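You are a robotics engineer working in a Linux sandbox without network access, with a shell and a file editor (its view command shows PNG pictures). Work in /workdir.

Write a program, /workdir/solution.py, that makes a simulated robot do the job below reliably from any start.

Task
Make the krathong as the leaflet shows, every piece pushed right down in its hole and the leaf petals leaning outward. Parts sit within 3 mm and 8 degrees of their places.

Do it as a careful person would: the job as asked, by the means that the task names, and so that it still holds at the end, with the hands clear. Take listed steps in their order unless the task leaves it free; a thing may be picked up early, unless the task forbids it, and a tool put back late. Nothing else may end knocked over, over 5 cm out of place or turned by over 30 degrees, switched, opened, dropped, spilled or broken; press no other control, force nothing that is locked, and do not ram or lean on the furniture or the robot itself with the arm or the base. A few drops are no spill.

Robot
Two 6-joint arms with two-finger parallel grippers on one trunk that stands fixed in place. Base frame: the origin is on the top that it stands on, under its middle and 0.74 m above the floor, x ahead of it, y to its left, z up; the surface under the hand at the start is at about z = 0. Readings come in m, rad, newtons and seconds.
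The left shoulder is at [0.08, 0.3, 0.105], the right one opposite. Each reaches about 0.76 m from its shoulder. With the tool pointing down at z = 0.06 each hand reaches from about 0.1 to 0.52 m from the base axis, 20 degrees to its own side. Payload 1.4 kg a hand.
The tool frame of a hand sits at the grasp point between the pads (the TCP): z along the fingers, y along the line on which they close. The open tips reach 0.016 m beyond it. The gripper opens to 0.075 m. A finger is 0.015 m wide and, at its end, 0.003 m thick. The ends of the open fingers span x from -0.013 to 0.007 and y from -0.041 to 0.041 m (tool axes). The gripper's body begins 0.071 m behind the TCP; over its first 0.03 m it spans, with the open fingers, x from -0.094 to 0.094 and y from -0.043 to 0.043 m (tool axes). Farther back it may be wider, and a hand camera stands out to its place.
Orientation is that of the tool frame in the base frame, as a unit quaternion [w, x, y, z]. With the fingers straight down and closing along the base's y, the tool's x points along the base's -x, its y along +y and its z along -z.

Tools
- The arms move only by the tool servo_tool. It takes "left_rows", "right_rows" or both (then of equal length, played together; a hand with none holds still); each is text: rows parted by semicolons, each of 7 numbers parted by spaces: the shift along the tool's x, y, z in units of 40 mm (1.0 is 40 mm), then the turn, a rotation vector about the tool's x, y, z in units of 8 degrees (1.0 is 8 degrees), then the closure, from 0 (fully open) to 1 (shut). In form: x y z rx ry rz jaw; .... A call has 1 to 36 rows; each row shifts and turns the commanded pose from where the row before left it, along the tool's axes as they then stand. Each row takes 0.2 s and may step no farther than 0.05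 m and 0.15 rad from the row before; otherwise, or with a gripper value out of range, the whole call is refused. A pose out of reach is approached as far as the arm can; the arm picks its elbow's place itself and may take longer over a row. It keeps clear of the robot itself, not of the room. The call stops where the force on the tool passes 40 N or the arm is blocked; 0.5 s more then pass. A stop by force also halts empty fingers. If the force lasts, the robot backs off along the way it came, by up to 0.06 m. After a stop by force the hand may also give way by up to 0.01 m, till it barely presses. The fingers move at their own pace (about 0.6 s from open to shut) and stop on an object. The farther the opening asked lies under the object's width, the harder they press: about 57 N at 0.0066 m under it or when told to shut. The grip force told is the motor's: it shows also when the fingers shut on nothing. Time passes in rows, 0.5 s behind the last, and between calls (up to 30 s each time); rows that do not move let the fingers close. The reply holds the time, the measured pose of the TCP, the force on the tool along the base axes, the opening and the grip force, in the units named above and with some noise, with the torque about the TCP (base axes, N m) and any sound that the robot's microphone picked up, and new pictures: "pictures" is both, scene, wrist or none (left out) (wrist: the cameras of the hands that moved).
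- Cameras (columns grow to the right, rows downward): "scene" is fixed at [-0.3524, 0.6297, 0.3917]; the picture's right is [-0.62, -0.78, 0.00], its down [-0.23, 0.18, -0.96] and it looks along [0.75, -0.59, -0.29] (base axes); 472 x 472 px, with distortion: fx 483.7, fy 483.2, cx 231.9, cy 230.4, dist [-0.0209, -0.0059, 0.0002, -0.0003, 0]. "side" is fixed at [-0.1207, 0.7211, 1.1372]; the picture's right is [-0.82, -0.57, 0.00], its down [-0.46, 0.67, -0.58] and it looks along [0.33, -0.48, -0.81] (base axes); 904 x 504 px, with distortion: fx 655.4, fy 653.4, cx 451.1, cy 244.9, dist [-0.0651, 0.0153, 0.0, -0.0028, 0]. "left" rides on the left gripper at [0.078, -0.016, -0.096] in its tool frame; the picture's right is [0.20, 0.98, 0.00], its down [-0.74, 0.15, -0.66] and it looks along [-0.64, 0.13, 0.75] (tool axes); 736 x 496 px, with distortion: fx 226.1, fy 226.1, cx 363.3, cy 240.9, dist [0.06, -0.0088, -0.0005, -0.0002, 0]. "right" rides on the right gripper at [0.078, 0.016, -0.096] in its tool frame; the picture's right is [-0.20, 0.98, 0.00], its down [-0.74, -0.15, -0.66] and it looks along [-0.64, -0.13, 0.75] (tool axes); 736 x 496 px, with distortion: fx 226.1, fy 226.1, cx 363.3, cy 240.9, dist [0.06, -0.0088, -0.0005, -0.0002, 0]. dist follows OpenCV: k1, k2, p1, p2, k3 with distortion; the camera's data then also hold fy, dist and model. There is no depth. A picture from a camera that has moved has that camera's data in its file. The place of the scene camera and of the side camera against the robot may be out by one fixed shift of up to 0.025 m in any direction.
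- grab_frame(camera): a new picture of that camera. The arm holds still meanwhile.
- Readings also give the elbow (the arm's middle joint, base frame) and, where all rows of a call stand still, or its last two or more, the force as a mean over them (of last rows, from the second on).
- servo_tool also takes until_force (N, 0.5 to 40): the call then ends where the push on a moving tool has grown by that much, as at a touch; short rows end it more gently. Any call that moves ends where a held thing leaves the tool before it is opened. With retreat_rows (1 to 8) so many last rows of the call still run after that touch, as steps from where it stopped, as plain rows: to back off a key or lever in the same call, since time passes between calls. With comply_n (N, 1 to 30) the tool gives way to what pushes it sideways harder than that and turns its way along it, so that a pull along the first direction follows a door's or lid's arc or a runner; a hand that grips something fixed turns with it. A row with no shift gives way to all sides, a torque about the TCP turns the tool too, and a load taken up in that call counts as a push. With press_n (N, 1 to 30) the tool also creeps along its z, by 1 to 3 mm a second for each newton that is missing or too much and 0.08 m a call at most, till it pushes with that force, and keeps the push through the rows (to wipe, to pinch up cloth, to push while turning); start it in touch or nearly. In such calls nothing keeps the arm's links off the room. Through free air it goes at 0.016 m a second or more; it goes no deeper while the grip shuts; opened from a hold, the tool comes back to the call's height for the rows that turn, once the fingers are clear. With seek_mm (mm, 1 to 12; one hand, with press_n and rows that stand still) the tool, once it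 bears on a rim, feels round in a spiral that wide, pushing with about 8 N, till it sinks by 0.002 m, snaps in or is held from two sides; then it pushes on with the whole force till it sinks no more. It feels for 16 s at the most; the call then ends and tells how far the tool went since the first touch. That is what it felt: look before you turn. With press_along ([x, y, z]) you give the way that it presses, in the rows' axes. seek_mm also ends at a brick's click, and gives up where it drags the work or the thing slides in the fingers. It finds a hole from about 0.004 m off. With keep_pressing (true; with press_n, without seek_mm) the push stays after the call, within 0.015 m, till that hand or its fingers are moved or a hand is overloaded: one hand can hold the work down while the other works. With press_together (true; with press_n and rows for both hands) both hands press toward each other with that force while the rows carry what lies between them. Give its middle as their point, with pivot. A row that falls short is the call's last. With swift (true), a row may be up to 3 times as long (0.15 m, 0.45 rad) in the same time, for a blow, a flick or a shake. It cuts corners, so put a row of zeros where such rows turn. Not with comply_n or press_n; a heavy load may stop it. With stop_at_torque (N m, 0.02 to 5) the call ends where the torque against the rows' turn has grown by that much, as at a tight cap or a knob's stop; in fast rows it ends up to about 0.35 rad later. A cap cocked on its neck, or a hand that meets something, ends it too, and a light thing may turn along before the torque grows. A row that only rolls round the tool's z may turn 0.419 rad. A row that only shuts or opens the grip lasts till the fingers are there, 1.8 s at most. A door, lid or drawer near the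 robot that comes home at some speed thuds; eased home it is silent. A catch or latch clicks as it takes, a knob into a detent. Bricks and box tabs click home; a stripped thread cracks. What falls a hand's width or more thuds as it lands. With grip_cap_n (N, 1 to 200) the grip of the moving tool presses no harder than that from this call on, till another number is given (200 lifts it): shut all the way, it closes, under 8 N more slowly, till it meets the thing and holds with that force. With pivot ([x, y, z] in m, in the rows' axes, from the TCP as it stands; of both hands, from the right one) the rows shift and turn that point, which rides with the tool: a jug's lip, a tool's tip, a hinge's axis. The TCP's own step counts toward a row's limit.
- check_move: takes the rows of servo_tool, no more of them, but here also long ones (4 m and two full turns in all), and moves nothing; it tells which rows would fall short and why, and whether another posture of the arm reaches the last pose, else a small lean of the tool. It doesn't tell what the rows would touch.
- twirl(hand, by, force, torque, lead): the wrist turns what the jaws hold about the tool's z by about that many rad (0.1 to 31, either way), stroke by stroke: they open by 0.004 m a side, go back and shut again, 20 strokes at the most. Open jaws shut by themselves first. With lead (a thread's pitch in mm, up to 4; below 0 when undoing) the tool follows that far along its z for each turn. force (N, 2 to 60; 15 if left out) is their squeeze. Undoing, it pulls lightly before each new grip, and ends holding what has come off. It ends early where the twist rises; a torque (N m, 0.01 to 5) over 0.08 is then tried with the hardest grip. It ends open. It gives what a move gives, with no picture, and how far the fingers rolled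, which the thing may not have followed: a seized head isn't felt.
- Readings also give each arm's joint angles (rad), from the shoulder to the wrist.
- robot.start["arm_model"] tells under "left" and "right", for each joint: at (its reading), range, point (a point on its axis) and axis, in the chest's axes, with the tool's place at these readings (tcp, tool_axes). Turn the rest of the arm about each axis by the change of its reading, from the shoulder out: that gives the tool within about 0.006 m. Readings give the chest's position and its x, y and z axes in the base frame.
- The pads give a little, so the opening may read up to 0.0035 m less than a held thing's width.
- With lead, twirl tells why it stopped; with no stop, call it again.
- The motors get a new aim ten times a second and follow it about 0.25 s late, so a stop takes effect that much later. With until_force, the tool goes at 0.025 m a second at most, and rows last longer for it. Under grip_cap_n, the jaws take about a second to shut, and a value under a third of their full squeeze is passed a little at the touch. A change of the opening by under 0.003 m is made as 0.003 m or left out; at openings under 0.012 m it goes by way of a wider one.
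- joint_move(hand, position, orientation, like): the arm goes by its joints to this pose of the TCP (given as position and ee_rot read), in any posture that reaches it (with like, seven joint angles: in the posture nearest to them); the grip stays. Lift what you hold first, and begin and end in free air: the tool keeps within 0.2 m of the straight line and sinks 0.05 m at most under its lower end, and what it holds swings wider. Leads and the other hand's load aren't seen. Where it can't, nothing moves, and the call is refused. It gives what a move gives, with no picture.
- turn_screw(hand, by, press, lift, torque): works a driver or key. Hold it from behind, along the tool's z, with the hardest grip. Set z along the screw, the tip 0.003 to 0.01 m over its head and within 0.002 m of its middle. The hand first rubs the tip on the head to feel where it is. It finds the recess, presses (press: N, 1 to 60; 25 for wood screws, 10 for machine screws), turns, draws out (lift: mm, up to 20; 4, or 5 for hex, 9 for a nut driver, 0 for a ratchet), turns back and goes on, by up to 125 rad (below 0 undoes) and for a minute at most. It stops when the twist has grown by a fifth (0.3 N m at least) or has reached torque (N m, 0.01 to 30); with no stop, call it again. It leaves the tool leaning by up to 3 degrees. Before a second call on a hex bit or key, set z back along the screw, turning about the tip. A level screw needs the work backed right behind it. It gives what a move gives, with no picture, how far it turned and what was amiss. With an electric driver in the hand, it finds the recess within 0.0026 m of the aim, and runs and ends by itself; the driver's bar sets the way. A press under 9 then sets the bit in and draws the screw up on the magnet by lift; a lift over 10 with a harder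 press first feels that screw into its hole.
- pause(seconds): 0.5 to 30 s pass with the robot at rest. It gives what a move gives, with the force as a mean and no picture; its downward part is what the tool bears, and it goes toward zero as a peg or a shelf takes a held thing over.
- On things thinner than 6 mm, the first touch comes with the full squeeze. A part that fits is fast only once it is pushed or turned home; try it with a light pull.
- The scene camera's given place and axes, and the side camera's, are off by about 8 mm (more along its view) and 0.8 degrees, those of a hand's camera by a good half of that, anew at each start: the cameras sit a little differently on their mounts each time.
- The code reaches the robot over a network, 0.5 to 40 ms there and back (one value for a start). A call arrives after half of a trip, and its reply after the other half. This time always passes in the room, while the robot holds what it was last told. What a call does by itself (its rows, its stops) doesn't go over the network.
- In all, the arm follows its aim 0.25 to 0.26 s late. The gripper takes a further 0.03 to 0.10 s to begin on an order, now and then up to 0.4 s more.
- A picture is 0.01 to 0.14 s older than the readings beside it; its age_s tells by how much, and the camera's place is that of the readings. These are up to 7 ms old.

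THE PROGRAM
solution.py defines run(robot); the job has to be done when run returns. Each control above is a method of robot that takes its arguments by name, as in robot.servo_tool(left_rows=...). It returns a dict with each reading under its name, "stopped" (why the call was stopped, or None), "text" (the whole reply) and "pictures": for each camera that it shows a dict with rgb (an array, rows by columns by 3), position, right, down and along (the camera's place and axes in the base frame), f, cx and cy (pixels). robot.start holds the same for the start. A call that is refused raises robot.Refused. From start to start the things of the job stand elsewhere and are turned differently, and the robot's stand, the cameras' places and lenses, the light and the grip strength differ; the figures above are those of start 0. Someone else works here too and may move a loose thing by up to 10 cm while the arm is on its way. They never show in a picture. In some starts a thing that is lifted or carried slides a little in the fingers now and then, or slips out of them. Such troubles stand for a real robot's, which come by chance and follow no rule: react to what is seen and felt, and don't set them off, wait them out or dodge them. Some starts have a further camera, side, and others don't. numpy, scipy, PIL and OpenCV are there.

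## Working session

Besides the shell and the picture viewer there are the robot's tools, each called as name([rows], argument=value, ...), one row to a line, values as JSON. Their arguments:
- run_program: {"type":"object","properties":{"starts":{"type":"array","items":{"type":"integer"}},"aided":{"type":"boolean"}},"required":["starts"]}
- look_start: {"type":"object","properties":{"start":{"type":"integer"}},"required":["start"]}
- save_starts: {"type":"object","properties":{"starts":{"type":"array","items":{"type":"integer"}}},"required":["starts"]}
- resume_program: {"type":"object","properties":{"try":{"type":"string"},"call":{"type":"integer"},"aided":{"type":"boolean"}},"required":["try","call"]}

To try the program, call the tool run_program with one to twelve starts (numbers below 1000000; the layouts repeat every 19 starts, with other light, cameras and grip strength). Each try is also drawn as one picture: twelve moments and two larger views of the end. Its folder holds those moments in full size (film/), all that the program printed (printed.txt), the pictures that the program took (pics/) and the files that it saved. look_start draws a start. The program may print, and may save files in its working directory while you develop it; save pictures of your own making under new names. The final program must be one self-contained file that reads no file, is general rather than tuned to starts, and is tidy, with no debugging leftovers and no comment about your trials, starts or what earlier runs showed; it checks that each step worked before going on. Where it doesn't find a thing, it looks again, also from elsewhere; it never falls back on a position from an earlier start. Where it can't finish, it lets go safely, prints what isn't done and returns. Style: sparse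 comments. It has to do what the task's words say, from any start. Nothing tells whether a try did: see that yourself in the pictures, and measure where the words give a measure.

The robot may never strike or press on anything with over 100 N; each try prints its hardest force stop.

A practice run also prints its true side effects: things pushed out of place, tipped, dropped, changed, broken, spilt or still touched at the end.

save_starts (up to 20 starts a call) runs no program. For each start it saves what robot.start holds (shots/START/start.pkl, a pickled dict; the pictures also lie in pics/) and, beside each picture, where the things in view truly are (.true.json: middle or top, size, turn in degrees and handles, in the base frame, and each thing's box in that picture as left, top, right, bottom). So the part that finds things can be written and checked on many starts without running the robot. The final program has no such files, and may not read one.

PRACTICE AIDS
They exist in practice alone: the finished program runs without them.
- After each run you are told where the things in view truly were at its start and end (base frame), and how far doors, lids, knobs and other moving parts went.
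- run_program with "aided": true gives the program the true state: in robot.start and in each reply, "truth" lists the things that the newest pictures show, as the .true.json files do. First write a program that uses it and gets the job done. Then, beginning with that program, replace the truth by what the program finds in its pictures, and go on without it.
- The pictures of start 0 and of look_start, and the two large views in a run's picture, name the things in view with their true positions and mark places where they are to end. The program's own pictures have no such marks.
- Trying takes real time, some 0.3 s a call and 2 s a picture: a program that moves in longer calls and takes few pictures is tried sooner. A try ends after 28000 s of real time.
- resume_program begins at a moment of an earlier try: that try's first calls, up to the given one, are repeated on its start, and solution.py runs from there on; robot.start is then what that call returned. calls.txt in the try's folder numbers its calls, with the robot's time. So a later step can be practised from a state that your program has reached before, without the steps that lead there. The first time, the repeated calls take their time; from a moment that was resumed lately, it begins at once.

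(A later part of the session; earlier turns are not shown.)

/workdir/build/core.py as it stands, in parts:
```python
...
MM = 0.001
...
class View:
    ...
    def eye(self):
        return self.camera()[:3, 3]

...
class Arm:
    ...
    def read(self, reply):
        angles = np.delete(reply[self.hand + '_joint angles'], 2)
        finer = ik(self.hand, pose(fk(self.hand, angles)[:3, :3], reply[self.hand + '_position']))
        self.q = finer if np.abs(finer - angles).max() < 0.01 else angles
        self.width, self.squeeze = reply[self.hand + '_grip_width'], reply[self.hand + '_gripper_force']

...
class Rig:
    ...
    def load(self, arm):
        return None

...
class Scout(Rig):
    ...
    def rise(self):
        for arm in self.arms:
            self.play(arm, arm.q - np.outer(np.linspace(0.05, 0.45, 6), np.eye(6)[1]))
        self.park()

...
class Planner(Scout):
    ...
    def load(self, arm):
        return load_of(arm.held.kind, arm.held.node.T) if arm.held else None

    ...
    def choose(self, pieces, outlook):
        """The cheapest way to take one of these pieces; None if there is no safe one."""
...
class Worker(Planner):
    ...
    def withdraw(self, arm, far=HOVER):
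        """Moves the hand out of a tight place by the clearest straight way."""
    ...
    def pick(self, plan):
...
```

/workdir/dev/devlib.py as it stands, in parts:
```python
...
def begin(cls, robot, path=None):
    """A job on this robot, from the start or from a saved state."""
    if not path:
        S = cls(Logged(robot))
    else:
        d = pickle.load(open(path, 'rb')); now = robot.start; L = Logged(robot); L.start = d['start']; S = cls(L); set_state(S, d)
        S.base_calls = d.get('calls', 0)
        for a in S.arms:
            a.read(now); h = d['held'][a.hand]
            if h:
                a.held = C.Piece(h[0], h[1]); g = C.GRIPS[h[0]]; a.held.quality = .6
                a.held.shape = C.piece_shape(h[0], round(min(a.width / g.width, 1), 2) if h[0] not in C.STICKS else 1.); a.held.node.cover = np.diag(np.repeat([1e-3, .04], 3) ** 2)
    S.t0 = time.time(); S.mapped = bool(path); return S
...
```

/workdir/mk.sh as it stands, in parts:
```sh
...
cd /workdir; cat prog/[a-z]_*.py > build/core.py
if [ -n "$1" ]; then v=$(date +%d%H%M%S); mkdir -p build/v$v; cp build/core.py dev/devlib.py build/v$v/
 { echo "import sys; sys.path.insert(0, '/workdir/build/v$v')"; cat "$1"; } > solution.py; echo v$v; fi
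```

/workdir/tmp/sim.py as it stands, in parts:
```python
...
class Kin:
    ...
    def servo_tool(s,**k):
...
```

run_program(starts=[2,4,7,12])

```text
start 2: the program ran to its end; ended at 609 s after 452 calls; force stops 0; side effects: none; picture: runs/040_start2/film.png
truly, at the start (base frame, m): krathong base middle [0.357, -0.113, 0.02], turned 82.0 degrees; marigold flower middle [0.472, -0.661, 0.019], turned 8.0 degrees; marigold flower middle [0.193, -0.48, 0.023], turned 39.0 degrees; marigold flower middle [0.183, -0.411, 0.023], turned -55.0 degrees; globe amaranth flower middle [0.343, -0.278, 0.031], turned 127.0 degrees; globe amaranth flower middle [0.288, -0.289, 0.031], turned -99.0 degrees; globe amaranth flower middle [0.318, -0.415, 0.031], turned 135.0 degrees; folded leaf petal middle [0.155, 0.261, 0.004], turned 23.0 degrees; folded leaf petal middle [0.18, 0.191, 0.006], turned -2.0 degrees; folded leaf petal middle [0.254, 0.04, 0.014], turned 120.0 degrees; folded leaf petal middle [0.3, 0.255, 0.027], turned 101.0 degrees; folded leaf petal middle [0.362, 0.195, 0.056], turned -90.0 degrees; folded leaf petal middle [0.386, 0.032, 0.012], turned -47.0 degrees; folded leaf petal middle [0.385, 0.269, 0.027], turned 92.0 degrees; folded leaf petal middle [0.447, 0.195, 0.056], turned -90.0 degrees; folded leaf petal middle [0.472, 0.07, 0.028], turned -98.0 degrees
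truly, at the end (base frame, m): krathong base middle [0.357, -0.113, 0.02], turned 82.0 degrees; marigold flower middle [0.472, -0.661, 0.019], turned 8.0 degrees; marigold flower middle [0.193, -0.48, 0.023], turned 39.0 degrees; marigold flower middle [0.183, -0.411, 0.023], turned -55.0 degrees; globe amaranth flower middle [0.343, -0.278, 0.031], turned 127.0 degrees; globe amaranth flower middle [0.288, -0.289, 0.031], turned -99.0 degrees; globe amaranth flower middle [0.318, -0.415, 0.031], turned 135.0 degrees; folded leaf petal middle [0.155, 0.261, 0.004], turned 23.0 degrees; folded leaf petal middle [0.18, 0.191, 0.006], turned -2.0 degrees; folded leaf petal middle [0.254, 0.038, 0.014], turned 122.0 degrees; folded leaf petal middle [0.3, 0.256, 0.027], turned 100.0 degrees; folded leaf petal middle [0.363, 0.195, 0.056], turned -90.0 degrees; folded leaf petal middle [0.386, 0.031, 0.012], turned -46.0 degrees; folded leaf petal middle [0.385, 0.27, 0.027], turned 91.0 degrees; folded leaf petal middle [0.447, 0.195, 0.056], turned -90.0 degrees; folded leaf petal middle [0.471, 0.067, 0.026], turned -97.0 degrees
42 closings

start 4: the program ran to its end; ended at 581 s after 476 calls; force stops 0; side effects: none; picture: runs/040_start4/film.png
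truly, at the start (base frame, m): krathong base middle [0.314, -0.085, 0.02], turned -97.0 degrees; marigold flower middle [0.244, -0.293, 0.032], turned -139.0 degrees; marigold flower middle [0.158, -0.348, 0.023], turned 136.0 degrees; marigold flower middle [0.194, -0.444, 0.032], turned -72.0 degrees; globe amaranth flower middle [0.423, -0.257, 0.031], turned 10.0 degrees; globe amaranth flower middle [0.407, -0.478, 0.033], turned -170.0 degrees; globe amaranth flower middle [0.259, -0.418, 0.031], turned 94.0 degrees; folded leaf petal middle [0.141, 0.351, 0.009], turned 79.0 degrees; folded leaf petal middle [0.227, 0.245, 0.056], turned -90.0 degrees; folded leaf petal middle [0.174, 0.082, 0.012], turned 46.0 degrees; folded leaf petal middle [0.312, 0.33, 0.056], turned -90.0 degrees; folded leaf petal middle [0.267, 0.234, 0.013], turned -150.0 degrees; folded leaf petal middle [0.312, 0.16, 0.056], turned -90.0 degrees; folded leaf petal middle [0.385, 0.299, 0.033], turned -122.0 degrees; folded leaf petal middle [0.438, 0.232, 0.016], turned 162.0 degrees; folded leaf petal middle [0.317, 0.09, 0.011], turned 64.0 degrees
truly, at the end (base frame, m): krathong base middle [0.314, -0.085, 0.02], turned -97.0 degrees; marigold flower middle [0.244, -0.293, 0.032], turned -139.0 degrees; marigold flower middle [0.158, -0.348, 0.023], turned 136.0 degrees; marigold flower middle [0.194, -0.444, 0.032], turned -72.0 degrees; globe amaranth flower middle [0.423, -0.257, 0.031], turned 10.0 degrees; globe amaranth flower middle [0.407, -0.478, 0.033], turned -170.0 degrees; globe amaranth flower middle [0.259, -0.418, 0.031], turned 94.0 degrees; folded leaf petal middle [0.14, 0.351, 0.009], turned 78.0 degrees; folded leaf petal middle [0.228, 0.245,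 0.056], turned -87.0 degrees; folded leaf petal middle [0.174, 0.08, 0.012], turned 45.0 degrees; folded leaf petal middle [0.313, 0.331, 0.056], turned -89.0 degrees; folded leaf petal middle [0.267, 0.234, 0.013], turned -150.0 degrees; folded leaf petal middle [0.313, 0.16, 0.056], turned -90.0 degrees; folded leaf petal middle [0.385, 0.299, 0.033], turned -122.0 degrees; folded leaf petal middle [0.438, 0.232, 0.016], turned 162.0 degrees; folded leaf petal middle [0.316, 0.088, 0.011], turned 67.0 degrees
42 closings

start 7: the program ran to its end; ended at 699 s after 499 calls; force stops 0; side effects: none; picture: runs/040_start7/film.png
truly, at the start (base frame, m): krathong base middle [0.27, -0.04, 0.02], turned -179.0 degrees; marigold flower middle [0.296, -0.251, 0.032], turned -176.0 degrees; marigold flower middle [0.195, -0.379, 0.023], turned 157.0 degrees; marigold flower middle [0.27, -0.435, 0.035], turned -90.0 degrees; globe amaranth flower middle [0.385, -0.255, 0.031], turned 127.0 degrees; globe amaranth flower middle [0.383, -0.415, 0.031], turned -65.0 degrees; globe amaranth flower middle [0.294, -0.314, 0.031], turned 115.0 degrees; folded leaf petal middle [0.212, 0.298, 0.014], turned -168.0 degrees; folded leaf petal middle [0.204, 0.214, 0.012], turned -138.0 degrees; folded leaf petal middle [0.277, 0.16, 0.056], turned -90.0 degrees; folded leaf petal middle [0.403, 0.238, 0.016], turned -148.0 degrees; folded leaf petal middle [0.391, 0.208, 0.016], turned -165.0 degrees; folded leaf petal middle [0.423, 0.098, 0.016], turned 92.0 degrees; folded leaf petal middle [0.475, 0.376, 0.013], turned -176.0 degrees; folded leaf petal middle [0.518, 0.261, 0.007], turned -31.0 degrees; folded leaf petal middle [0.481, 0.167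, 0.02], turned 112.0 degrees
truly, at the end (base frame, m): krathong base middle [0.27, -0.04, 0.02], turned -179.0 degrees; marigold flower middle [0.296, -0.251, 0.032], turned -176.0 degrees; marigold flower middle [0.195, -0.379, 0.023], turned 157.0 degrees; marigold flower middle [0.271, -0.435, 0.035], turned -91.0 degrees; globe amaranth flower middle [0.385, -0.255, 0.031], turned 127.0 degrees; globe amaranth flower middle [0.383, -0.415, 0.031], turned -65.0 degrees; globe amaranth flower middle [0.294, -0.314, 0.031], turned 115.0 degrees; folded leaf petal middle [0.211, 0.298, 0.014], turned -168.0 degrees; folded leaf petal middle [0.203, 0.214, 0.012], turned -137.0 degrees; folded leaf petal middle [0.278, 0.16, 0.056], turned -90.0 degrees; folded leaf petal middle [0.404, 0.239, 0.015], turned -148.0 degrees; folded leaf petal middle [0.391, 0.208, 0.016], turned -165.0 degrees; folded leaf petal middle [0.428, 0.097, 0.016], turned 91.0 degrees; folded leaf petal middle [0.475, 0.377, 0.013], turned -176.0 degrees; folded leaf petal middle [0.519, 0.261, 0.007], turned -30.0 degrees; folded leaf petal middle [0.481, 0.168, 0.02], turned 112.0 degrees
42 closings

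start 12: the program ran to its end; ended at 511 s after 374 calls; force stops 0; side effects: kr marigold2 broken; picture: runs/040_start12/film.png
truly, at the start (base frame, m): krathong base middle [0.302, -0.022, 0.02], turned 92.0 degrees; marigold flower middle [0.403, -0.387, 0.027], turned 97.0 degrees; marigold flower middle [0.27, -0.305, 0.035], turned -90.0 degrees; marigold flower middle [0.222, -0.382, 0.032], turned 174.0 degrees; globe amaranth flower middle [0.476, -0.137, 0.022], turned 151.0 degrees; globe amaranth flower middle [0.384, -0.231, 0.031], turned 1.0 degrees; globe amaranth flower middle [0.271, -0.559, 0.01], turned -6.0 degrees; folded leaf petal middle [0.226, 0.401, 0.013], turned -45.0 degrees; folded leaf petal middle [0.234, 0.306, 0.016], turned 165.0 degrees; folded leaf petal middle [0.207, 0.22, 0.013], turned 154.0 degrees; folded leaf petal middle [0.362, 0.38, 0.056], turned -90.0 degrees; folded leaf petal middle [0.362, 0.295, 0.056], turned -90.0 degrees; folded leaf petal middle [0.393, 0.137, 0.014], turned -119.0 degrees; folded leaf petal middle [0.429, 0.451, 0.014], turned 67.0 degrees; folded leaf petal middle [0.503, 0.285, 0.013], turned 35.0 degrees; folded leaf petal middle [0.447, 0.21, 0.056], turned -90.0 degrees
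truly, at the end (base frame, m): krathong base middle [0.302, -0.022, 0.02], turned 92.0 degrees; marigold flower middle [0.403, -0.387, 0.028], turned 97.0 degrees; marigold flower middle [0.27, -0.304, 0.035], turned -97.0 degrees; marigold flower middle [0.222, -0.382, 0.032], turned 174.0 degrees; globe amaranth flower middle [0.476, -0.137, 0.022], turned 151.0 degrees; globe amaranth flower middle [0.384, -0.231, 0.031], turned 1.0 degrees; globe amaranth flower middle [0.271, -0.559, 0.01], turned -6.0 degrees; folded leaf petal middle [0.226, 0.401, 0.013], turned -45.0 degrees; folded leaf petal middle [0.234, 0.306, 0.016], turned 165.0 degrees; folded leaf petal middle [0.207, 0.22, 0.013], turned 153.0 degrees; folded leaf petal middle [0.362, 0.38, 0.056], turned -90.0 degrees; folded leaf petal middle [0.363, 0.295, 0.056], turned -89.0 degrees; folded leaf petal middle [0.393, 0.137, 0.014], turned -120.0 degrees; folded leaf petal middle [0.429, 0.451, 0.014], turned 66.0 degrees; folded leaf petal middle [0.504, 0.285, 0.013], turned 35.0 degrees; folded leaf petal middle [0.447, 0.21, 0.056], turned -90.0 degrees
28 closings
```

```bash
cd /workdir && cat > tmp/z1.py <<'E'
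import pickle,glob,sys,numpy as np
for d in sorted(glob.glob('/workdir/runs/%s_start*/closings.pkl'%sys.argv[1])):
    R=pickle.load(open(d,'rb'));last=None
    for kind,pid,w0,cap,L in R:
        if kind not in sys.argv[2:]: continue
        if pid!=last: print('\n',d[14:25],kind);last=pid
        print('  %.1f c%d'%(L[0][1]*1e3,cap),' '.join('%s%.1f/%.1f'%(c[0].replace('s',''),c[1]*1e3,c[2]) for c in L[1:]),'t%.1f'%(L[1][3]-L[0][3]))
E
python3 tmp/z1.py 040 marigold amaranth; cat runs/040_start*/log.txt | grep -v fix | cut -c1-150 | head -40
```

```text
 040_start12 marigold
  43.9 c2 34.6/1.5 34.6/1.5 34.6/1.3 34.6/1.6 t1.3
  46.4 c1 33.8/6.7 p32.2/3.2 32.2/3.2 32.2/3.2 32.2/3.1 t1.7
  42.1 c2 35.1/8.0 p32.9/2.7 32.9/2.2 32.9/2.4 32.9/1.9 t1.0
  42.8 c2 33.7/8.0 p32.6/3.0 32.6/2.8 32.6/3.4 32.6/2.6 t1.1
  43.6 c1 34.0/6.4 p33.1/2.5 33.1/2.1 33.1/2.2 33.1/2.4 t1.1
  46.1 c2 33.5/6.0 p32.8/2.9 32.8/2.5 32.8/2.8 32.8/2.5 t1.3
  41.8 c2 32.8/4.0 p32.6/2.6 32.6/3.1 32.6/2.4 32.6/3.3 t1.2
  45.5 c1 35.6/0.8 35.6/0.9 35.6/0.1 35.6/0.7 t1.4
  42.7 c1 35.6/0.4 36.7/0.0 36.9/0.6 36.9/0.5 t1.2
  43.9 c1 35.1/1.2 34.9/0.6 34.9/0.5 34.9/1.0 t1.3
  47.0 c2 34.4/1.0 34.4/1.3 34.4/1.4 34.4/1.9 t1.5
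  44.3 c2 34.6/1.3 34.6/1.1 34.6/1.8 34.6/0.9 t1.4
  44.5 c2 34.7/1.2 34.7/1.2 34.7/1.3 34.7/1.5 t1.4
  44.8 c2 32.8/4.4 p30.2/5.0 34.7/1.4 30.8/0.7 30.8/1.2 t1.6

 040_start7/ marigold
  46.0 c2 32.9/3.1 p32.5/2.6 32.5/2.9 32.5/2.5 32.5/3.0 t1.3
  42.6 c2 32.5/4.3 p32.3/2.5 32.3/2.9 32.3/2.4 32.3/3.2 t1.2
  43.3 c2 33.1/4.0 p32.9/2.1 32.9/2.5 32.9/2.3 32.9/2.6 t1.1
  42.8 c2 32.5/7.9 p28.5/0.2 29.5/5.2 29.5/5.1 29.5/4.8 t2.0
  43.5 c2 31.6/9.3 p30.4/3.4 30.4/3.4 30.4/3.6 30.4/3.9 t1.3
  43.3 c1 33.6/1.5 33.6/1.1 33.6/1.2 33.6/1.4 t1.3
  44.5 c2 33.0/2.0 33.0/1.8 33.0/1.6 33.0/0.8 t1.3
  46.0 c1 33.1/1.4 33.3/0.6 33.1/1.5 33.1/1.7 t1.5
  45.1 c2 30.7/6.6 p30.1/4.0 30.1/4.3 30.1/4.0 30.1/3.7 t1.5
  45.1 c1 31.9/2.6 p31.6/1.7 31.6/2.7 31.6/2.2 31.6/2.5 t1.3
  43.7 c2 31.3/7.8 p30.4/3.6 30.4/3.8 30.4/3.2 30.4/3.5 t1.4
  43.5 c1 33.6/1.2 33.8/1.5 33.8/1.0 33.8/0.5 t1.3
  45.7 c1 33.0/1.1 33.0/1.7 33.0/1.9 33.0/1.3 t1.5
  46.9 c2 31.0/5.1 p30.7/3.6 30.7/3.2 30.7/3.0 30.7/3.2 t1.5
151 == pick marigold [ 0.28 -0.3   0.04] tilt 0 by right  lean -15 risk 0.2 cost 0.4 (257 s)
260 !! SETBACK the fingers missed the marigold < pick
260   call 258 right stopped in row 1 (right hand): the held thing left the tool; the commanded pose is now the [ 0.   -0.25  2.31  0.92  1.75  0.71] 
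260 == pick petal [0.37 0.3  0.06] tilt 0 by left  lean -25 risk 0.2 cost 3.3 (404 s)
366 !! SETBACK the fingers missed the petal < pick
366 == pick petal [0.37 0.39 0.06] tilt 0 by left  lean -21 risk 0.1 cost 3.2 (588 s)
370 !! SETBACK no clear way for the left arm < pick travel
370 == pick petal [0.46 0.22 0.06] tilt 0 by left  lean -29 risk 0.2 cost 3.2 (603 s)
374 !! SETBACK no clear way for the left arm < pick travel
132 == pick petal [0.35 0.21 0.06] tilt 0 by left  lean -45 risk 0.3 cost 3.7 (263 s)
238 !! SETBACK the fingers missed the petal < pick
240 == pick petal [0.44 0.21 0.06] tilt 0 by left  lean -41 risk 0.3 cost 3.7 (402 s)
348 !! SETBACK the fingers missed the petal < pick
348 == pick petal [0.28 0.27 0.03] tilt 58 by left  lean 31 risk 0.2 cost 4.3 (586 s)
452 !! SETBACK the fingers missed the petal < pick
148 == pick petal [0.23 0.23 0.06] tilt 0 by left  lean -34 risk 0.2 cost 3.8 (257 s)
254 !! SETBACK the fingers missed the petal < pick
254 == pick petal [0.32 0.15 0.06] tilt 0 by right  lean -37 risk 0.6 cost 3.5 (392 s)
368 !! SETBACK the fingers missed the petal < pick
370 == pick petal [0.32 0.32 0.06] tilt 0 by left  lean -27 risk 0.2 cost 3.9 (567 s)
476 !! SETBACK the fingers missed the petal < pick
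153   closer [0.41 0.21 0.02] () [('pet', '0.87', 107), ('pet', '0.83', 83), ('pet', '0.72', 77)]
167   closer [ 0.54 -0.1   0.02] () [('pet', '0.35', 111)]
168 == pick marigold [ 0.28 -0.44  0.04] tilt 0 by right  lean -14 risk 0.2 cost 0.4 (382 s)
282 !! SETBACK the fingers missed the marigold < pick
282 == pick petal [0.29 0.16 0.06] tilt 0 by left  lean -26 risk 0.1 cost 2.7 (549 s)
381 !! SETBACK the fingers missed the petal < pick
381 == pick petal [0.22 0.3  0.02] tilt 109 by left  lean -91 risk 0.9 cost 4.5 (719 s)
385 !! SETBACK no clear way for the left arm < pick travel
385 == pick petal [0.43 0.1  0.02] tilt 107 by left  lean -115 risk 0.7 cost 4.7 (737 s)
497 !! SETBACK the fingers missed the petal < pick
```

```bash
cd /workdir && ls -d runs/030* runs/031*; for d in runs/030*; do head -c 2500 $d/printed.txt; done; ls dev; python3 tmp/z1.py 040 petal | awk 'NR%4==0' | head -32
```

```text
runs/030_start9
runs/031_start9
marigold2 0 a 33 33.4/2@0.7>33.4/2! 31.9/2!@0.9>32.1/3 33.4/2!@1.2>33.4/2 31.9/3!@0.9>32.1/3 33.4/2!@1.2>33.4/2 32.1/3!@1.0>32.1/3 33.4/2!@1.2>33.4/2 32.8/2!@1.0>32.8/2
marigold3 0 b 33 35.0/1@1.6>35.0/1 33.2/2@1.1>33.2/2 33.7/2@0.9>33.7/1 34.1/9@2.0>34.5/1 33.0/2@1.4>33.0/2 33.2/2@1.1>33.2/2 33.4/2@1.2>33.4/1 32.8/2@1.3>32.8/2
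marigold1 0 c 33 32.1/2!@1.0>34.8/0 35.2/0@1.8>35.2/0 33.4/1@1.0>33.4/1 35.2/0@1.5>35.2/0 33.4/1@1.0>33.4/0 33.4/1@1.3>33.4/1 33.7/0@5.8>33.7/0 33.7/1@0.9>33.7/0
amaranth3 0 b 22 24.4/0@1.8>23.5/1! 24.2/8@1.9>23.5/0! 22.7/0@1.6>22.7/0 22.7/0@5.7>22.7/0 22.7/0@5.8>22.7/0 22.7/0@1.3>22.7/0 22.7/0@1.0>22.7/0 22.7/0@1.1>22.7/0
amaranth2 0 a 22 21.3/3!@1.0>21.3/2 21.6/2!@0.8>21.8/2 21.6/2!@1.0>21.8/2 22.7/0@0.7>22.7/0 22.7/0@0.9>22.7/0 22.7/0@0.7>22.7/0 22.7/0@0.9>22.7/0 22.7/0@1.0>22.7/0
amaranth1 0 c 22 24.6/0@1.7>23.8/0 23.1/1@0.9>23.1/1 22.2/2@1.1>22.4/1 23.5/0@1.5>23.5/0 22.7/1@5.7>22.7/1 22.7/1@1.0>22.7/0 22.7/0@5.7>22.7/0 22.7/0@5.8>22.7/0
petal9 1 b 18 18.5/1@1.1>18.5/1 20.5/0@1.8>18.7/1 20.7/0@1.6>20.7/0 18.9/1@0.9>18.9/1 20.7/0@1.6>20.7/0 18.9/1@1.0>18.9/0 18.3/2@1.1>18.3/2 18.5/2@1.2>18.5/1
petal8 1 a 18 18.5/0!@0.9>18.5/0 18.5/0@1.0>18.5/0 18.3/0@0.9>18.3/0 18.3/0@0.8>18.3/0 18.3/0@0.9>18.3/0 18.3/0@0.8>18.3/0 18.3/1@0.9>18.3/0 18.3/0@0.9>18.3/0
petal7 1 c 18 18.5/1@1.1>18.5/1 19.4/0@1.5>19.4/0 18.5/0@0.9>18.5/0 18.5/0@1.1>18.5/0 18.5/0@1.1>18.5/0 18.5/0@1.1>18.5/0 18.5/0@1.2>18.5/0 18.5/0@1.1>18.5/0
petal2 0 a 43 41.6/2!@0.9>41.8/2 41.8/2!@0.9>41.8/2 42.0/2!@0.9>42.0/2 43.3/1!@1.0>43.3/2 41.4/2@0.9>43.6/1 42.0/2!@0.9>42.0/2 43.3/1!@0.9>43.3/1 43.3/1@0.9>43.3/1
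petal3 0 b 43 42.7/2!@0.8>44.0/1 43.1/1@1.1>43.1/2 43.6/1@1.1>43.6/1 43.8/1@0.9>43.8/1 44.7/1@1.6>44.7/1 43.8/1@1.0>43.8/1 44.0/8@1.6>44.4/1 42.2/2!@1.0>44.7/1
petal6 0 c 43 45.1/0@1.6>45.1/0 43.3/1@1.2>43.3/1 43.6/1@0.9>43.6/1 44.7/1@1.6>44.7/1 44.7/0@1.9>44.9/1 45.3/1@1.6>45.3/1 43.6/1@1.2>43.6/1 44.7/0@1.8>44.9/1
bar.py
closings.py
devlib.py
fine.py
full.py
grips.py
guard.py
slow.py
survey.py
work.py
  56.5 c3 41.2/6.2 p40.7/4.0 40.7/3.2 40.7/4.4 40.7/3.5 t1.5
  52.9 c2 42.7/3.0 42.5/2.6 42.5/2.5 42.5/2.1 t1.2
  52.7 c2 42.5/3.3 p42.3/2.6 42.3/2.5 42.3/2.6 42.3/1.8 t1.2
  52.2 c3 42.1/3.6 41.8/3.1 41.8/2.9 41.8/2.6 t1.2
  54.6 c2 41.6/3.6 p41.3/3.3 41.3/2.6 41.3/2.9 41.3/3.1 t1.3
  56.0 c3 40.9/4.1 p40.9/2.9 40.9/3.5 40.9/3.2 40.9/3.0 t1.6
  51.8 c3 40.3/5.5 p39.9/5.1 39.9/4.3 39.9/4.2 39.9/5.0 t1.4
  57.0 c2 41.6/2.5 41.6/2.7 41.6/3.0 41.6/3.0 t1.5
  56.3 c3 43.7/15.1 p40.6/3.7 40.6/4.1 40.6/4.3 40.6/4.3 t1.3
  52.5 c3 40.6/4.8 p40.6/3.9 40.6/4.0 40.6/4.5 40.6/3.9 t1.3
  55.6 c2 44.1/1.5 44.1/1.0 44.1/1.5 44.1/1.2 t1.5
  57.0 c2 40.3/4.2 p40.3/5.0 40.3/4.6 40.3/4.8 40.3/4.2 t2.2
  52.2 c2 42.0/3.9 p41.6/2.9 41.6/2.6 41.6/3.0 41.6/3.0 t1.2
  57.0 c3 40.9/4.0 40.9/3.9 40.9/3.6 40.9/3.5 t1.5
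  55.3 c2 42.0/3.6 p41.6/2.9 41.6/3.1 41.6/2.7 41.6/2.3 t1.3
  52.8 c3 43.4/2.0 36.4/9.7 44.4/1.0 44.4/0.6 t1.1
  56.5 c3 42.0/9.6 p40.5/3.4 40.5/3.0 40.5/3.3 40.5/3.7 t1.5
  56.9 c3 40.8/3.5 40.6/3.4 40.6/3.2 40.6/3.6 t1.5
  51.6 c2 41.3/2.7 41.3/1.9 41.3/2.8 41.3/2.4 t1.1
  56.1 c2 40.9/7.5 p40.0/3.0 40.0/3.1 40.0/2.9 40.0/2.8 t1.6
  52.6 c2 42.4/2.5 42.3/2.0 42.3/3.1 42.3/2.5 t1.1
  56.9 c2 44.4/1.2 44.4/1.4 44.4/1.4 44.4/1.0 t1.4
  55.0 c3 42.1/4.0 41.8/3.1 41.8/2.9 41.8/3.1 t1.3
  55.4 c3 42.3/4.0 42.0/2.7 42.0/3.1 42.0/3.0 t1.3
  55.9 c2 43.3/1.6 43.3/1.8 43.3/1.0 43.3/1.4 t1.3
  56.5 c3 41.1/6.6 p40.4/3.1 40.4/3.7 40.4/3.7 40.4/3.4 t1.5
  55.2 c2 43.7/1.6 43.7/1.0 43.7/1.1 43.7/1.2 t1.1
  54.3 c2 41.3/4.2 p40.9/3.0 40.9/3.0 40.9/2.9 40.9/3.1 t1.3
  54.4 c3 41.5/4.4 p40.9/2.8 40.9/2.9 40.9/1.8 40.9/2.6 t1.3
  55.2 c3 40.6/5.1 p40.2/3.0 40.2/2.3 40.2/2.4 40.2/2.8 t1.3
  53.9 c3 42.4/1.4 43.5/1.0 43.5/0.9 43.5/0.3 t1.1
  51.4 c3 41.3/3.9 40.9/2.0 40.9/1.9 40.9/2.0 t1.2
```

```bash
cd /workdir && python3 - <<'E'
import pickle,glob,numpy as np
rows=[]
for d in sorted(glob.glob('/workdir/runs/040_start*/closings.pkl')):
    for kind,pid,w0,cap,L in pickle.load(open(d,'rb')):
        if kind=='petal':
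            w=np.array([c[1] for c in L[1:]])*1e3;f=np.array([c[2] for c in L[1:]]);rows.append((cap,w.min(),f[-1],f.max()))
            if np.ptp(w[-3:])>.5 or w[-1]>w[-4]+.6 or w.min()<38.5: print(d[14:25],'%.1f c%d'%(L[0][1]*1e3,cap),' '.join('%s%.1f/%.1f'%(c[0].replace('s',''),c[1]*1e3,c[2]) for c in L[1:]),'t%.1f'%(L[1][3]-L[0][3]))
R=np.array(rows)
for c in (2,3): print(c,(R[:,0]==c).sum(),np.percentile(R[R[:,0]==c,1:],[0,10,50,90,100],axis=0).round(1).T)
E
grep -n "25[4-9]\|260" runs/040_start12/calls.txt | cut -c1-260 | head; ls runs/040_start12
```

```text
040_start12 55.1 c3 43.7/1.7 44.8/1.6 44.8/1.0 44.8/0.6 t1.2
040_start2/ 51.4 c3 43.4/1.2 44.8/0.9 44.8/1.3 44.8/1.2 t0.9
040_start2/ 52.8 c3 43.4/2.0 36.4/9.7 44.4/1.0 44.4/0.6 t1.1
040_start4/ 55.6 c3 43.2/1.3 42.6/39.1 44.7/0.4 44.7/0.7 t1.3
040_start4/ 53.6 c3 44.1/1.7 45.1/1.5 45.1/1.2 45.1/1.0 t1.1
040_start4/ 55.0 c2 42.1/2.1 43.2/1.4 43.2/1.4 43.2/1.3 t2.1
040_start7/ 55.8 c3 43.3/1.6 38.2/16.3 44.4/1.3 44.2/0.5 t1.4
040_start7/ 53.9 c3 42.4/1.4 43.5/1.0 43.5/0.9 43.5/0.3 t1.1
040_start7/ 52.6 c3 43.0/1.3 43.9/0.6 43.9/0.7 43.9/0.9 t1.1
040_start7/ 54.9 c3 43.3/1.3 44.9/0.3 44.9/0.5 44.9/1.1 t1.1
2 60 [[39.9 40.4 41.6 43.7 44.4]
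 [ 1.   1.3  2.6  3.3  4.7]
 [ 1.4  1.7  3.2  6.1 13. ]]
3 66 [[36.4 40.  40.9 42.7 44.1]
 [ 0.3  1.   2.9  3.9  5. ]
 [ 1.3  2.2  4.   9.  39.1]]
254:254 380.2 s servo_tool
255:255 381.8 s servo_tool
256:256 382.9 s pause
257:257 384.2 s servo_tool
258:258 386.2 s servo_tool
259:259 387.0 s servo_tool
260:260 387.9 s servo_tool
calls.pkl
calls.txt
closings.pkl
film
film.png
fits
log.txt
pics
printed.txt
solution.py
states
```

```bash
cd /workdir && cat runs/030_start9/solution.py | tail -32; echo ----; tail -25 dev/bar.py; head -c 2500 runs/029*/printed.txt; echo; head -c 1800 runs/031*/printed.txt; tail -22 runs/031*/solution.py
```

```text
import sys; sys.path.insert(0, '/workdir/build/v30141017')
from devlib import *
from core import *
class Done(Exception): pass
class Dev(Tracer, Worker):
    def raw(self, arm, widths, tiny=.003, **k):
        r = self.robot.robot.servo_tool(**{arm.hand + '_rows': ';'.join('0 0 %g 0 0 0 %.5f' % (tiny * (-1) ** i, 1 - w / 75) for i, w in enumerate(widths))}, **k)
        self.robot.log.append(('servo_tool', k, {a: b for a, b in r.items() if a not in ('pictures', 'text')})); arm.read(r); arm.asked = widths[-1] * MM
        dt = r['time_s'] - getattr(self, 't', 0); self.t = r['time_s']; self.dt = dt
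        if r['stopped']: arm.aim = arm.q
        return '%.1f/%.0f%s' % (arm.width * 1e3, arm.squeeze, '!' if r['stopped'] else '')
    def close(self, arm, piece, site):
        n = {'petal0': 43, 'petal1': 18, 'marigold0': 33, 'amaranth0': 22}[piece.kind + str(site)] + self.more; out = []
        for k in range(8):
            self.raw(arm, [n + 11]); self.raw(arm, [n + 7] * 4)
            rows = {'a': [n + .4], 'b': [n + .4, n + 1.6], 'c': [n + .4, n + 1.9]}[self.way]
            o = self.raw(arm, rows); o += '@%.1f' % self.dt
            out.append('>'.join([o] + [self.raw(arm, rows[-1:] * 4) for _ in range(1)]))
        print(self.names[piece].split('@')[0], site, self.way, n, ' '.join(out))
        self.raw(arm, [n + 10]); self.withdraw(arm); raise Done
def run(robot):
    S = begin(Dev, robot, '/workdir/runs/021_start9/map.pkl'); n, S.names = true_names(S)
    for kind, site, ways in (('marigold', 0, 'abc'), ('amaranth', 0, 'bac'), ('petal', 1, 'bac'), ('petal', 0, 'abc')):
        O = S.outlook(kind); ways = list(ways); S.more = 0
        for p in sorted((p for p in S.loose if p.kind == kind and (not site or p.T[2, 2] < .7)), key=lambda p: (not S.in_hole(p), -abs(p.T[2, 2]) * (1 - 2 * site))):
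            if not ways: break
            S.way = ways[0]
            try:
                plan = S.plan_pick(p, S.left if kind == 'petal' else S.right, site, O, 4)
                if plan.risk < 4: S.pick(plan)
            except Done: ways.pop(0)
            except Setback as e: S.say('SETBACK', e)
----
from devlib import *
from core import *
class Dev(Tracer, Worker):
    def raw(self, arm, widths, tiny=0, **k):
        r = self.robot.robot.servo_tool(**{arm.hand + '_rows': ';'.join('0 0 %g 0 0 0 %.5f' % (tiny * (-1) ** i, 1 - w / 75) for i, w in enumerate(widths))}, **k)
        arm.read(r); arm.asked = widths[-1] * MM; dt = r['time_s'] - getattr(self, 't', 0); self.t = r['time_s']
        return '%.1f/%.0f@%.1f%s' % (arm.width * 1e3, arm.squeeze, dt, '!' if r['stopped'] else '')
def run(robot):
    S = begin(Dev, robot, '/workdir/runs/021_start9/map.pkl'); arm, rack = S.right, S.racks[1]
    T = np.array([rack.T @ pose(frame(-EZ, s * EY), (x, y, RACK_TOP + 6 * MM)) for s in (1, -1) for x in (-.085, 0) for y in np.arange(-.1, .1, .01)])
    T = T[S.rate(arm, T, .05, S.obstacles(rack)).argmin()]; arm.asked = .05
    S.travel(arm, arm.joints(backed(T, HOVER))); S.fix([arm], [], [rack]); S.settle(arm, backed(T, .014)); S.settle(arm, T)
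    def trial(name, rows, after, start=30, tiny=.003, n=2, **k):
        out = []
        for _ in range(n):
            S.raw(arm, [38], grip_cap_n=200) if k else S.raw(arm, [38]); o = S.raw(arm, [start]).split('/')[0]
            out.append(o + ':' + S.raw(arm, rows, tiny, **k) + '>' + S.raw(arm, [after] * 4, .003))
        print(name, rows, after, k, ' | '.join(out))
    S.raw(arm, [24])
    for ask in (25.57, 25.53, 25.51, 25.501, 25.5, 25.499, 25.49, 25.47, 25.43): trial('fine', [ask], ask)
    S.raw(arm, [45]); S.withdraw(arm)
    for ask in (25.5, 31.5, 21, 44.9, 17.5): trial('air', [ask], ask, start=ask + 4)
    print(' '.join('%.1f>' % w + (S.raw(arm, [w + 5]) and S.raw(arm, [w]).split('/')[0]) for w in np.arange(17, 24, .2)))
fine [25.57] 25.57 {} 29.9:26.0/1@0.7>26.0/1@1.3 | 29.9:26.2/0@0.9>26.2/0@1.4
fine [25.53] 25.53 {} 30.1:26.0/5@0.8>26.0/5@1.3 | 29.9:25.7/50@1.1>25.7/51@1.3
fine [25.51] 25.51 {} 29.7:26.0/51@0.8>25.7/51@1.3 | 29.7:25.7/51@1.1>25.7/50@1.3
fine [25.501] 25.501 {} 29.7:26.0/51@0.7>25.7/51@1.4 | 29.7:26.0/50@0.7>25.7/50@1.3
fine [25.5] 25.5 {} 29.7:26.0/50@0.7>25.7/50@1.4 | 29.7:26.0/50@0.8>25.7/51@1.3
fine [25.499] 25.499 {} 29.7:25.7/50@1.1>25.7/51@1.4 | 29.7:26.0/51@0.8>25.7/51@1.3
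fine [25.49] 25.49 {} 29.7:25.7/50@0.9>25.7/50@1.4 | 29.7:26.0/50@0.8>25.7/50@1.3
fine [25.47] 25.47 {} 29.7:26.0/50@0.7>25.7/51@1.3 | 29.7:26.0/51@0.8>25.7/50@1.4
fine [25.43] 25.43 {} 29.7:26.0/20@0.8>26.0/5@1.3 | 29.9:26.0/5@0.9>26.0/5@1.4
air [25.5] 25.5 {} 29.0:26.0/0@0.8>26.0/0@1.3 | 29.0:26.0/0@1.2>26.0/0@1.4
air [31.5] 31.5 {} 35.0:31.9/0@0.8>31.9/0@1.3 | 35.0:31.9/0@1.2>31.9/0@1.3
air [21] 21 {} 25.1:20.9/0@1.3>20.9/0@1.3 | 25.1:20.9/0@0.7>20.9/0@1.3
air [44.9] 44.9 {} 49.1:45.1/0@0.7>45.1/0@1.4 | 49.1:45.1/0@0.9>45.1/0@1.3
air [17.5] 17.5 {} 22.0:16.9/0@0.9>16.9/0@1.4 | 22.0:16.9/0@0.8>16.9/0@1.3
17.0>16.9 17.2>16.9 17.4>16.9 17.6>18.0 17.8>18.0 18.0>18.0 18.2>18.0 18.4>18.0 18.6>18.9 18.8>18.9 19.0>18.9 19.2>18.9 19.4>18.9 19.6>20.0 19.8>20.0 20.0>20.0 20.2>20.0 20.4>20.0 20.6>20.9 20.8>20.9 21.0>20.9 21.2>20.9 21.4>20.9 21.6>22.0 21.8>22.0 22.0>22.0 22.2>22.0 22.4>22.0 22.6>23.1 22.8>23.1 23.0>23.1 23.2>23.1 23.4>23.1 23.6>24.0 23.8>24.0

Traceback (most recent call last):
  File "solution.py", line 12, in run
    if holder: S.carry_on(holder); n += not any(a.held for a in S.arms)
               ~~~~~~~~~~^^^^^^^^
  File "/workdir/build/v30143516/core.py", line 1967, in carry_on
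    return self.set_in(arm, self.free_holes(kind)[n], spins(kind)[turned])
           ~~~~~~~~~~~^^^^^^^^^^^^^^^^^^^^^^^^^^^^^^^^^^^^^^^^^^^^^^^^^^^^
  File "/workdir/build/v30143516/devlib.py", line 111, in set_in
    try: return super().set_in(arm, k, *a)
                ~~~~~~~~~~~~~~^^^^^^^^^^^^
  File "/workdir/build/v30143516/core.py", line 1940, in set_in
    measure()
    ~~~~~~~^^
  File "/workdir/build/v30143516/core.py", line 1921, in measure
    raise Setback('the %s has turned in the fingers' % kind)
core.Setback: the marigold has turned in the fingers
import sys; sys.path.insert(0, '/workdir/build/v30143516')
from devlib import *
from core import *
STATE, MOST = '/workdir/runs/021_start9/map.pkl', 3
class Dev(Tracer, Worker): pass
def run(robot):
    S = begin(Dev, robot, STATE); n = 0
    try:
        for kind in COUNTS:
            while S.free_holes(kind) and n < MOST:
                holder = next((a for a in S.arms if a.held), None)
                if holder: S.carry_on(holder); n += not any(a.held for a in S.arms)
                else: S.pick(S.choose(kind))
    except Exception: traceback.print_exc()
    S.checkpoint('end'); pickle.dump(S.robot.log, open('calls.pkl', 'wb'))
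```

```bash
cd /workdir && cat > dev/creep.py <<'E'
from devlib import *
from core import *
import glob
class Dev(Tracer, Job):
    def raw(self, arm, widths, **k):
        r = self.robot.servo_tool(**{arm.hand + '_rows': ';'.join('0 0 0 0 0 0 %.5f' % (1 - w / 75) for w in widths)}, **k)
        arm.read(r); arm.asked = widths[-1] * MM; dt = r['time_s'] - getattr(self, 't', 0); self.t = r['time_s']
        return '%.1f/%.1f@%.1f%s' % (arm.width * 1e3, arm.squeeze, dt, '!' if r['stopped'] else '')
    def close(self, arm, piece):
        W = {'marigold': 36, 'amaranth': 25}[piece.kind]; print(piece.kind)
        for n in range(W + 1, W - 5, -1):
            out = []
            for k in range(2 if n > W - 1 else 5):
                self.raw(arm, [n + 7, n + 3]); out.append(self.raw(arm, [n + self.more]) + '>' + self.raw(arm, [n + self.more] * 2).split('@')[0])
            print(' ', n, ' '.join(out))
        self.raw(arm, [W + 10]); return False
def run(robot):
    S = begin(Dev, robot, '/workdir/runs/036_start9/map.pkl'); arm = S.right; S.rise()
    for d in (1.2, 1.45, 1.55, 1.7, 1.95, 2.05, 2.4, 2.6):
        out = []
        for a in (27, 36, 37):
            S.raw(arm, [a + 5, a]); out.append(S.raw(arm, [a - d]) + '>' + S.raw(arm, [a - d] * 3))
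        print(d, out)
        if d > 1.5 and not hasattr(S, 'more') and arm.width < 34.5 * MM: S.more = 3 - d - .03
    print('more', getattr(S, 'more', None))
    if not hasattr(S, 'more'): return
    for kind in ('amaranth', 'marigold'):
        outlook = S.outlook(kind)
        for piece in [p for p in S.loose if p.kind == kind and p.sure][:2]:
            plan = S.choose([piece], outlook)
            if plan and plan.risk < 3:
                with contextlib.suppress(Setback): S.pick(plan)
                S.withdraw(plan.arm); piece.quality = .9
E
./mk.sh dev/creep.py
```

```text
v31025739
```

run_program(starts=[9])

```text
start 9: the program crashed; ended at 0 s after 1 calls; force stops 0; side effects: none; picture: runs/041_start9/film.png
truly, at the start (base frame, m): krathong base middle [0.355, -0.105, 0.02], turned -90.0 degrees; marigold flower middle [0.283, -0.277, 0.032], turned 169.0 degrees; marigold flower middle [0.27, -0.405, 0.035], turned -90.0 degrees; marigold flower middle [0.195, -0.472, 0.023], turned 48.0 degrees; globe amaranth flower middle [0.43, -0.242, 0.022], turned 45.0 degrees; globe amaranth flower middle [0.328, -0.533, 0.031], turned -89.0 degrees; globe amaranth flower middle [0.299, -0.338, 0.031], turned -83.0 degrees; folded leaf petal middle [0.221, 0.318, 0.016], turned -3.0 degrees; folded leaf petal middle [0.277, 0.195, 0.056], turned -90.0 degrees; folded leaf petal middle [0.277, 0.11, 0.056], turned -90.0 degrees; folded leaf petal middle [0.347, 0.32, 0.056], turned -131.0 degrees; folded leaf petal middle [0.362, 0.195, 0.056], turned -90.0 degrees; folded leaf petal middle [0.362, 0.11, 0.056], turned -90.0 degrees; folded leaf petal middle [0.438, 0.291, 0.033], turned -115.0 degrees; folded leaf petal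 middle [0.503, 0.201, 0.013], turned -146.0 degrees; folded leaf petal middle [0.384, 0.039, 0.014], turned 154.0 degrees
truly, at the end (base frame, m): krathong base middle [0.355, -0.105, 0.02], turned -90.0 degrees; marigold flower middle [0.283, -0.277, 0.032], turned 169.0 degrees; marigold flower middle [0.27, -0.405, 0.035], turned -90.0 degrees; marigold flower middle [0.195, -0.472, 0.023], turned 48.0 degrees; globe amaranth flower middle [0.43, -0.242, 0.022], turned 45.0 degrees; globe amaranth flower middle [0.328, -0.533, 0.031], turned -89.0 degrees; globe amaranth flower middle [0.299, -0.338, 0.031], turned -83.0 degrees; folded leaf petal middle [0.221, 0.318, 0.016], turned -3.0 degrees; folded leaf petal middle [0.277, 0.195, 0.056], turned -90.0 degrees; folded leaf petal middle [0.277, 0.11, 0.056], turned -90.0 degrees; folded leaf petal middle [0.347, 0.32, 0.056], turned -131.0 degrees; folded leaf petal middle [0.362, 0.195, 0.056], turned -90.0 degrees; folded leaf petal middle [0.362, 0.11, 0.056], turned -90.0 degrees; folded leaf petal middle [0.438, 0.291, 0.033], turned -115.0 degrees; folded leaf petal middle [0.503, 0.201, 0.013], turned -146.0 degrees; folded leaf petal middle [0.384, 0.039, 0.014], turned 154.0 degrees
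Traceback (most recent call last):
  File "solution.py", line 19, in run
    S = begin(Dev, robot, '/workdir/runs/036_start9/map.pkl'); arm = S.right; S.rise()
                                                                              ~~~~~~^^
  File "/workdir/build/v31025739/core.py", line 1462, in rise
    self.play(arm, arm.q - np.outer(np.linspace(0.05, 0.45, 6), np.eye(6)[1]))
    ~~~~~~~~~^^^^^^^^^^^^^^^^^^^^^^^^^^^^^^^^^^^^^^^^^^^^^^^^^^^^^^^^^^^^^^^^^
  File "/workdir/build/v31025739/core.py", line 855, in play
    raise Setback(trouble)
core.Setback: row 1, 2, 3, 4, 5, 6 (row 1: joint 4 at its end (1 is at the shoulder); short by 0.02 m and 0.07 rad; no clear posture reaches the last pose from here; it does with the tool turned by [0.175, -0.192, -0.035] rad about the base axes)
```

```bash
cd /workdir && python3 - <<'E'
s=open('dev/devlib.py').read()
s=s.replace("""            a.read(now); h = d['held'][a.hand]
""","""            a.read(now); h = d['held'][a.hand]
            if now['time_s'] < .5: a.aim, a.asked, a.drift, a.lead, S.base_calls = a.q, C.OPEN, np.eye(4), np.zeros(3), 0
""")
open('dev/devlib.py','w').write(s)
E
./mk.sh dev/creep.py
```

```text
v31025831
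```

run_program(starts=[9])

```text
start 9: the program ran to its end; ended at 502 s after 436 calls; force stops 0; side effects: kr marigold2 broken; kr amaranth1 broken; kr amaranth3 broken; picture: runs/042_start9/film.png
truly, at the start (base frame, m): krathong base middle [0.355, -0.105, 0.02], turned -90.0 degrees; marigold flower middle [0.283, -0.277, 0.032], turned 169.0 degrees; marigold flower middle [0.27, -0.405, 0.035], turned -90.0 degrees; marigold flower middle [0.195, -0.472, 0.023], turned 48.0 degrees; globe amaranth flower middle [0.43, -0.242, 0.022], turned 45.0 degrees; globe amaranth flower middle [0.328, -0.533, 0.031], turned -89.0 degrees; globe amaranth flower middle [0.299, -0.338, 0.031], turned -83.0 degrees; folded leaf petal middle [0.221, 0.318, 0.016], turned -3.0 degrees; folded leaf petal middle [0.277, 0.195, 0.056], turned -90.0 degrees; folded leaf petal middle [0.277, 0.11, 0.056], turned -90.0 degrees; folded leaf petal middle [0.347, 0.32, 0.056], turned -131.0 degrees; folded leaf petal middle [0.362, 0.195, 0.056], turned -90.0 degrees; folded leaf petal middle [0.362, 0.11, 0.056], turned -90.0 degrees; folded leaf petal middle [0.438, 0.291, 0.033], turned -115.0 degrees; folded leaf petal middle [0.503, 0.201, 0.013], turned -146.0 degrees; folded leaf petal middle [0.384, 0.039, 0.014], turned 154.0 degrees
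truly, at the end (base frame, m): krathong base middle [0.355, -0.105, 0.02], turned -90.0 degrees; marigold flower middle [0.282, -0.277, 0.032], turned 163.0 degrees; marigold flower middle [0.27, -0.406, 0.035], turned -88.0 degrees; marigold flower middle [0.195, -0.472, 0.023], turned 48.0 degrees; globe amaranth flower middle [0.428, -0.259, 0.015], turned -3.0 degrees; globe amaranth flower middle [0.328, -0.533, 0.031], turned -89.0 degrees; globe amaranth flower middle [0.299, -0.338, 0.031], turned -78.0 degrees; folded leaf petal middle [0.221, 0.318, 0.016], turned -3.0 degrees; folded leaf petal middle [0.277, 0.195, 0.056], turned -90.0 degrees; folded leaf petal middle [0.277, 0.11, 0.056], turned -90.0 degrees; folded leaf petal middle [0.347, 0.32, 0.056], turned -131.0 degrees; folded leaf petal middle [0.362, 0.195, 0.056], turned -90.0 degrees; folded leaf petal middle [0.362, 0.11, 0.056], turned -90.0 degrees; folded leaf petal middle [0.438, 0.291, 0.033], turned -115.0 degrees; folded leaf petal middle [0.503, 0.201, 0.013], turned -146.0 degrees; folded leaf petal middle [0.384, 0.039, 0.014], turned 154.0 degrees
8>26.4/0.0 26.4/0.0@0.8>26.4/0.0 26.4/0.0@0.7>26.4/0.0
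  23 23.5/1.0@0.7>23.5/1.0 23.5/0.9@0.7>23.5/1.5 25.5/0.0@0.7>25.5/0.0 25.5/0.1@0.7>25.5/0.0 23.3/1.0@1.2>23.3/0.7
  22 22.7/1.2@1.2>22.7/1.5 22.0/1.6@0.9>22.0/2.2 22.4/1.3@1.2>22.4/2.0 22.7/1.2@0.8>22.7/1.6 22.0/1.8@1.0>22.0/1.7
  call 241 right stopped in row 1 (right hand): the held thing left the tool; the commanded pose is now the [ 0.18  0.34  1.74  0.83  1.45 -0.71] [-1.  0.  1.]
  call 244 right stopped in row 1 (right hand): the held thing left the tool; the commanded pose is now the [ 0.18  0.34  1.74  0.83  1.45 -0.71] [-1. -0. -0.]
  21 21.6/2.8@0.9!>21.6/2.2 21.3/2.8@0.9!>21.3/2.7 22.0/0.2@1.5>22.0/0.1 20.9/0.0@1.3>20.9/0.1 20.9/0.1@0.8>20.9/0.0
marigold
  37 37.0/0.1@1.2>37.0/0.0 37.0/0.3@1.2>37.0/0.4
  36 36.1/0.1@1.2>36.1/0.4 36.1/0.3@1.3>36.1/0.1
  35 35.2/0.5@0.8>35.2/0.9 35.2/0.9@1.3>35.2/0.6 35.4/0.4@0.8>35.4/0.6 35.6/0.2@0.8>35.6/1.2 37.6/0.0@0.8>37.6/0.0
  34 35.4/0.6@1.4>35.4/0.9 34.5/0.8@1.2>34.5/0.7 33.9/1.2@0.9>33.9/1.1 34.1/1.2@0.9>34.1/0.9 34.3/1.3@1.2>34.3/0.9
  call 321 right stopped in row 1 (right hand): the held thing left the tool; the commanded pose is now the [-0.47 -0.12  2.2   1.04  1.81  1.55] [ 1. -1.  0.]
  call 327 right stopped in row 1 (right hand): the held thing left the tool; the commanded pose is now the [-0.47 -0.12  2.2   1.04  1.81  1.55] [-0. -2.  0.]
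  33 32.8/1.8@0.9>32.8/2.6 33.0/1.6@1.0>33.0/1.3 33.4/1.0@0.9!>33.4/2.2 33.0/1.3@0.9>33.0/1.8 33.4/1.4@0.9!>33.4/1.2
  32 33.2/0.0@1.2>33.4/0.7 32.6/0.1@1.3>32.6/0.3 34.5/0.0@0.8>34.5/0.1 34.5/0.0@0.8>34.5/0.1 34.5/0.1@0.8>34.5/0.0
marigold
  37 39.6/0.1@0.7>39.6/0.0 39.6/0.0@0.7>39.6/0.2
  36 38.7/0.0@0.8>38.7/0.0 38.7/0.0@0.8>38.7/0.1
  35 35.2/0.2@1.3>35.2/0.2 35.4/0.6@0.8>35.4/0.1 35.4/0.7@1.3>35.4/0.8 35.6/0.1@1.3>35.6/0.2 37.6/0.0@0.7>37.6/0.0
  call 398 right stopped in row 1 (right hand): the held thing left the tool; the commanded pose is now the [ 0.12 -0.19  2.28  0.84  1.55 -0.17] [-1. -0.  0.]
  34 33.9/1.9@0.9>33.9/1.4 34.1/1.0@0.9>34.1/1.4 34.3/1.1@1.2>34.3/0.9 34.3/0.7@0.9!>34.3/1.3 34.1/1.2@1.2>34.1/0.9
  33 33.7/0.1@1.4>33.9/0.7 35.9/0.0@0.7>35.9/0.1 35.9/0.1@0.7>35.9/0.1 35.9/0.1@0.7>35.9/0.1 35.9/0.1@0.8>35.9/0.1
  call 425 right stopped in row 1 (right hand): the held thing left the tool; the commanded pose is now the [ 0.12 -0.19  2.28  0.84  1.55 -0.17] [-0.  0. -0.]
  32 32.1/1.2@1.3>32.1/1.4 32.3/1.5@0.8>32.3/1.6 32.6/1.4@1.0!>32.6/0.5 34.5/0.1@0.8>34.5/0.1 34.5/0.1@0.8>34.5/0.1
```

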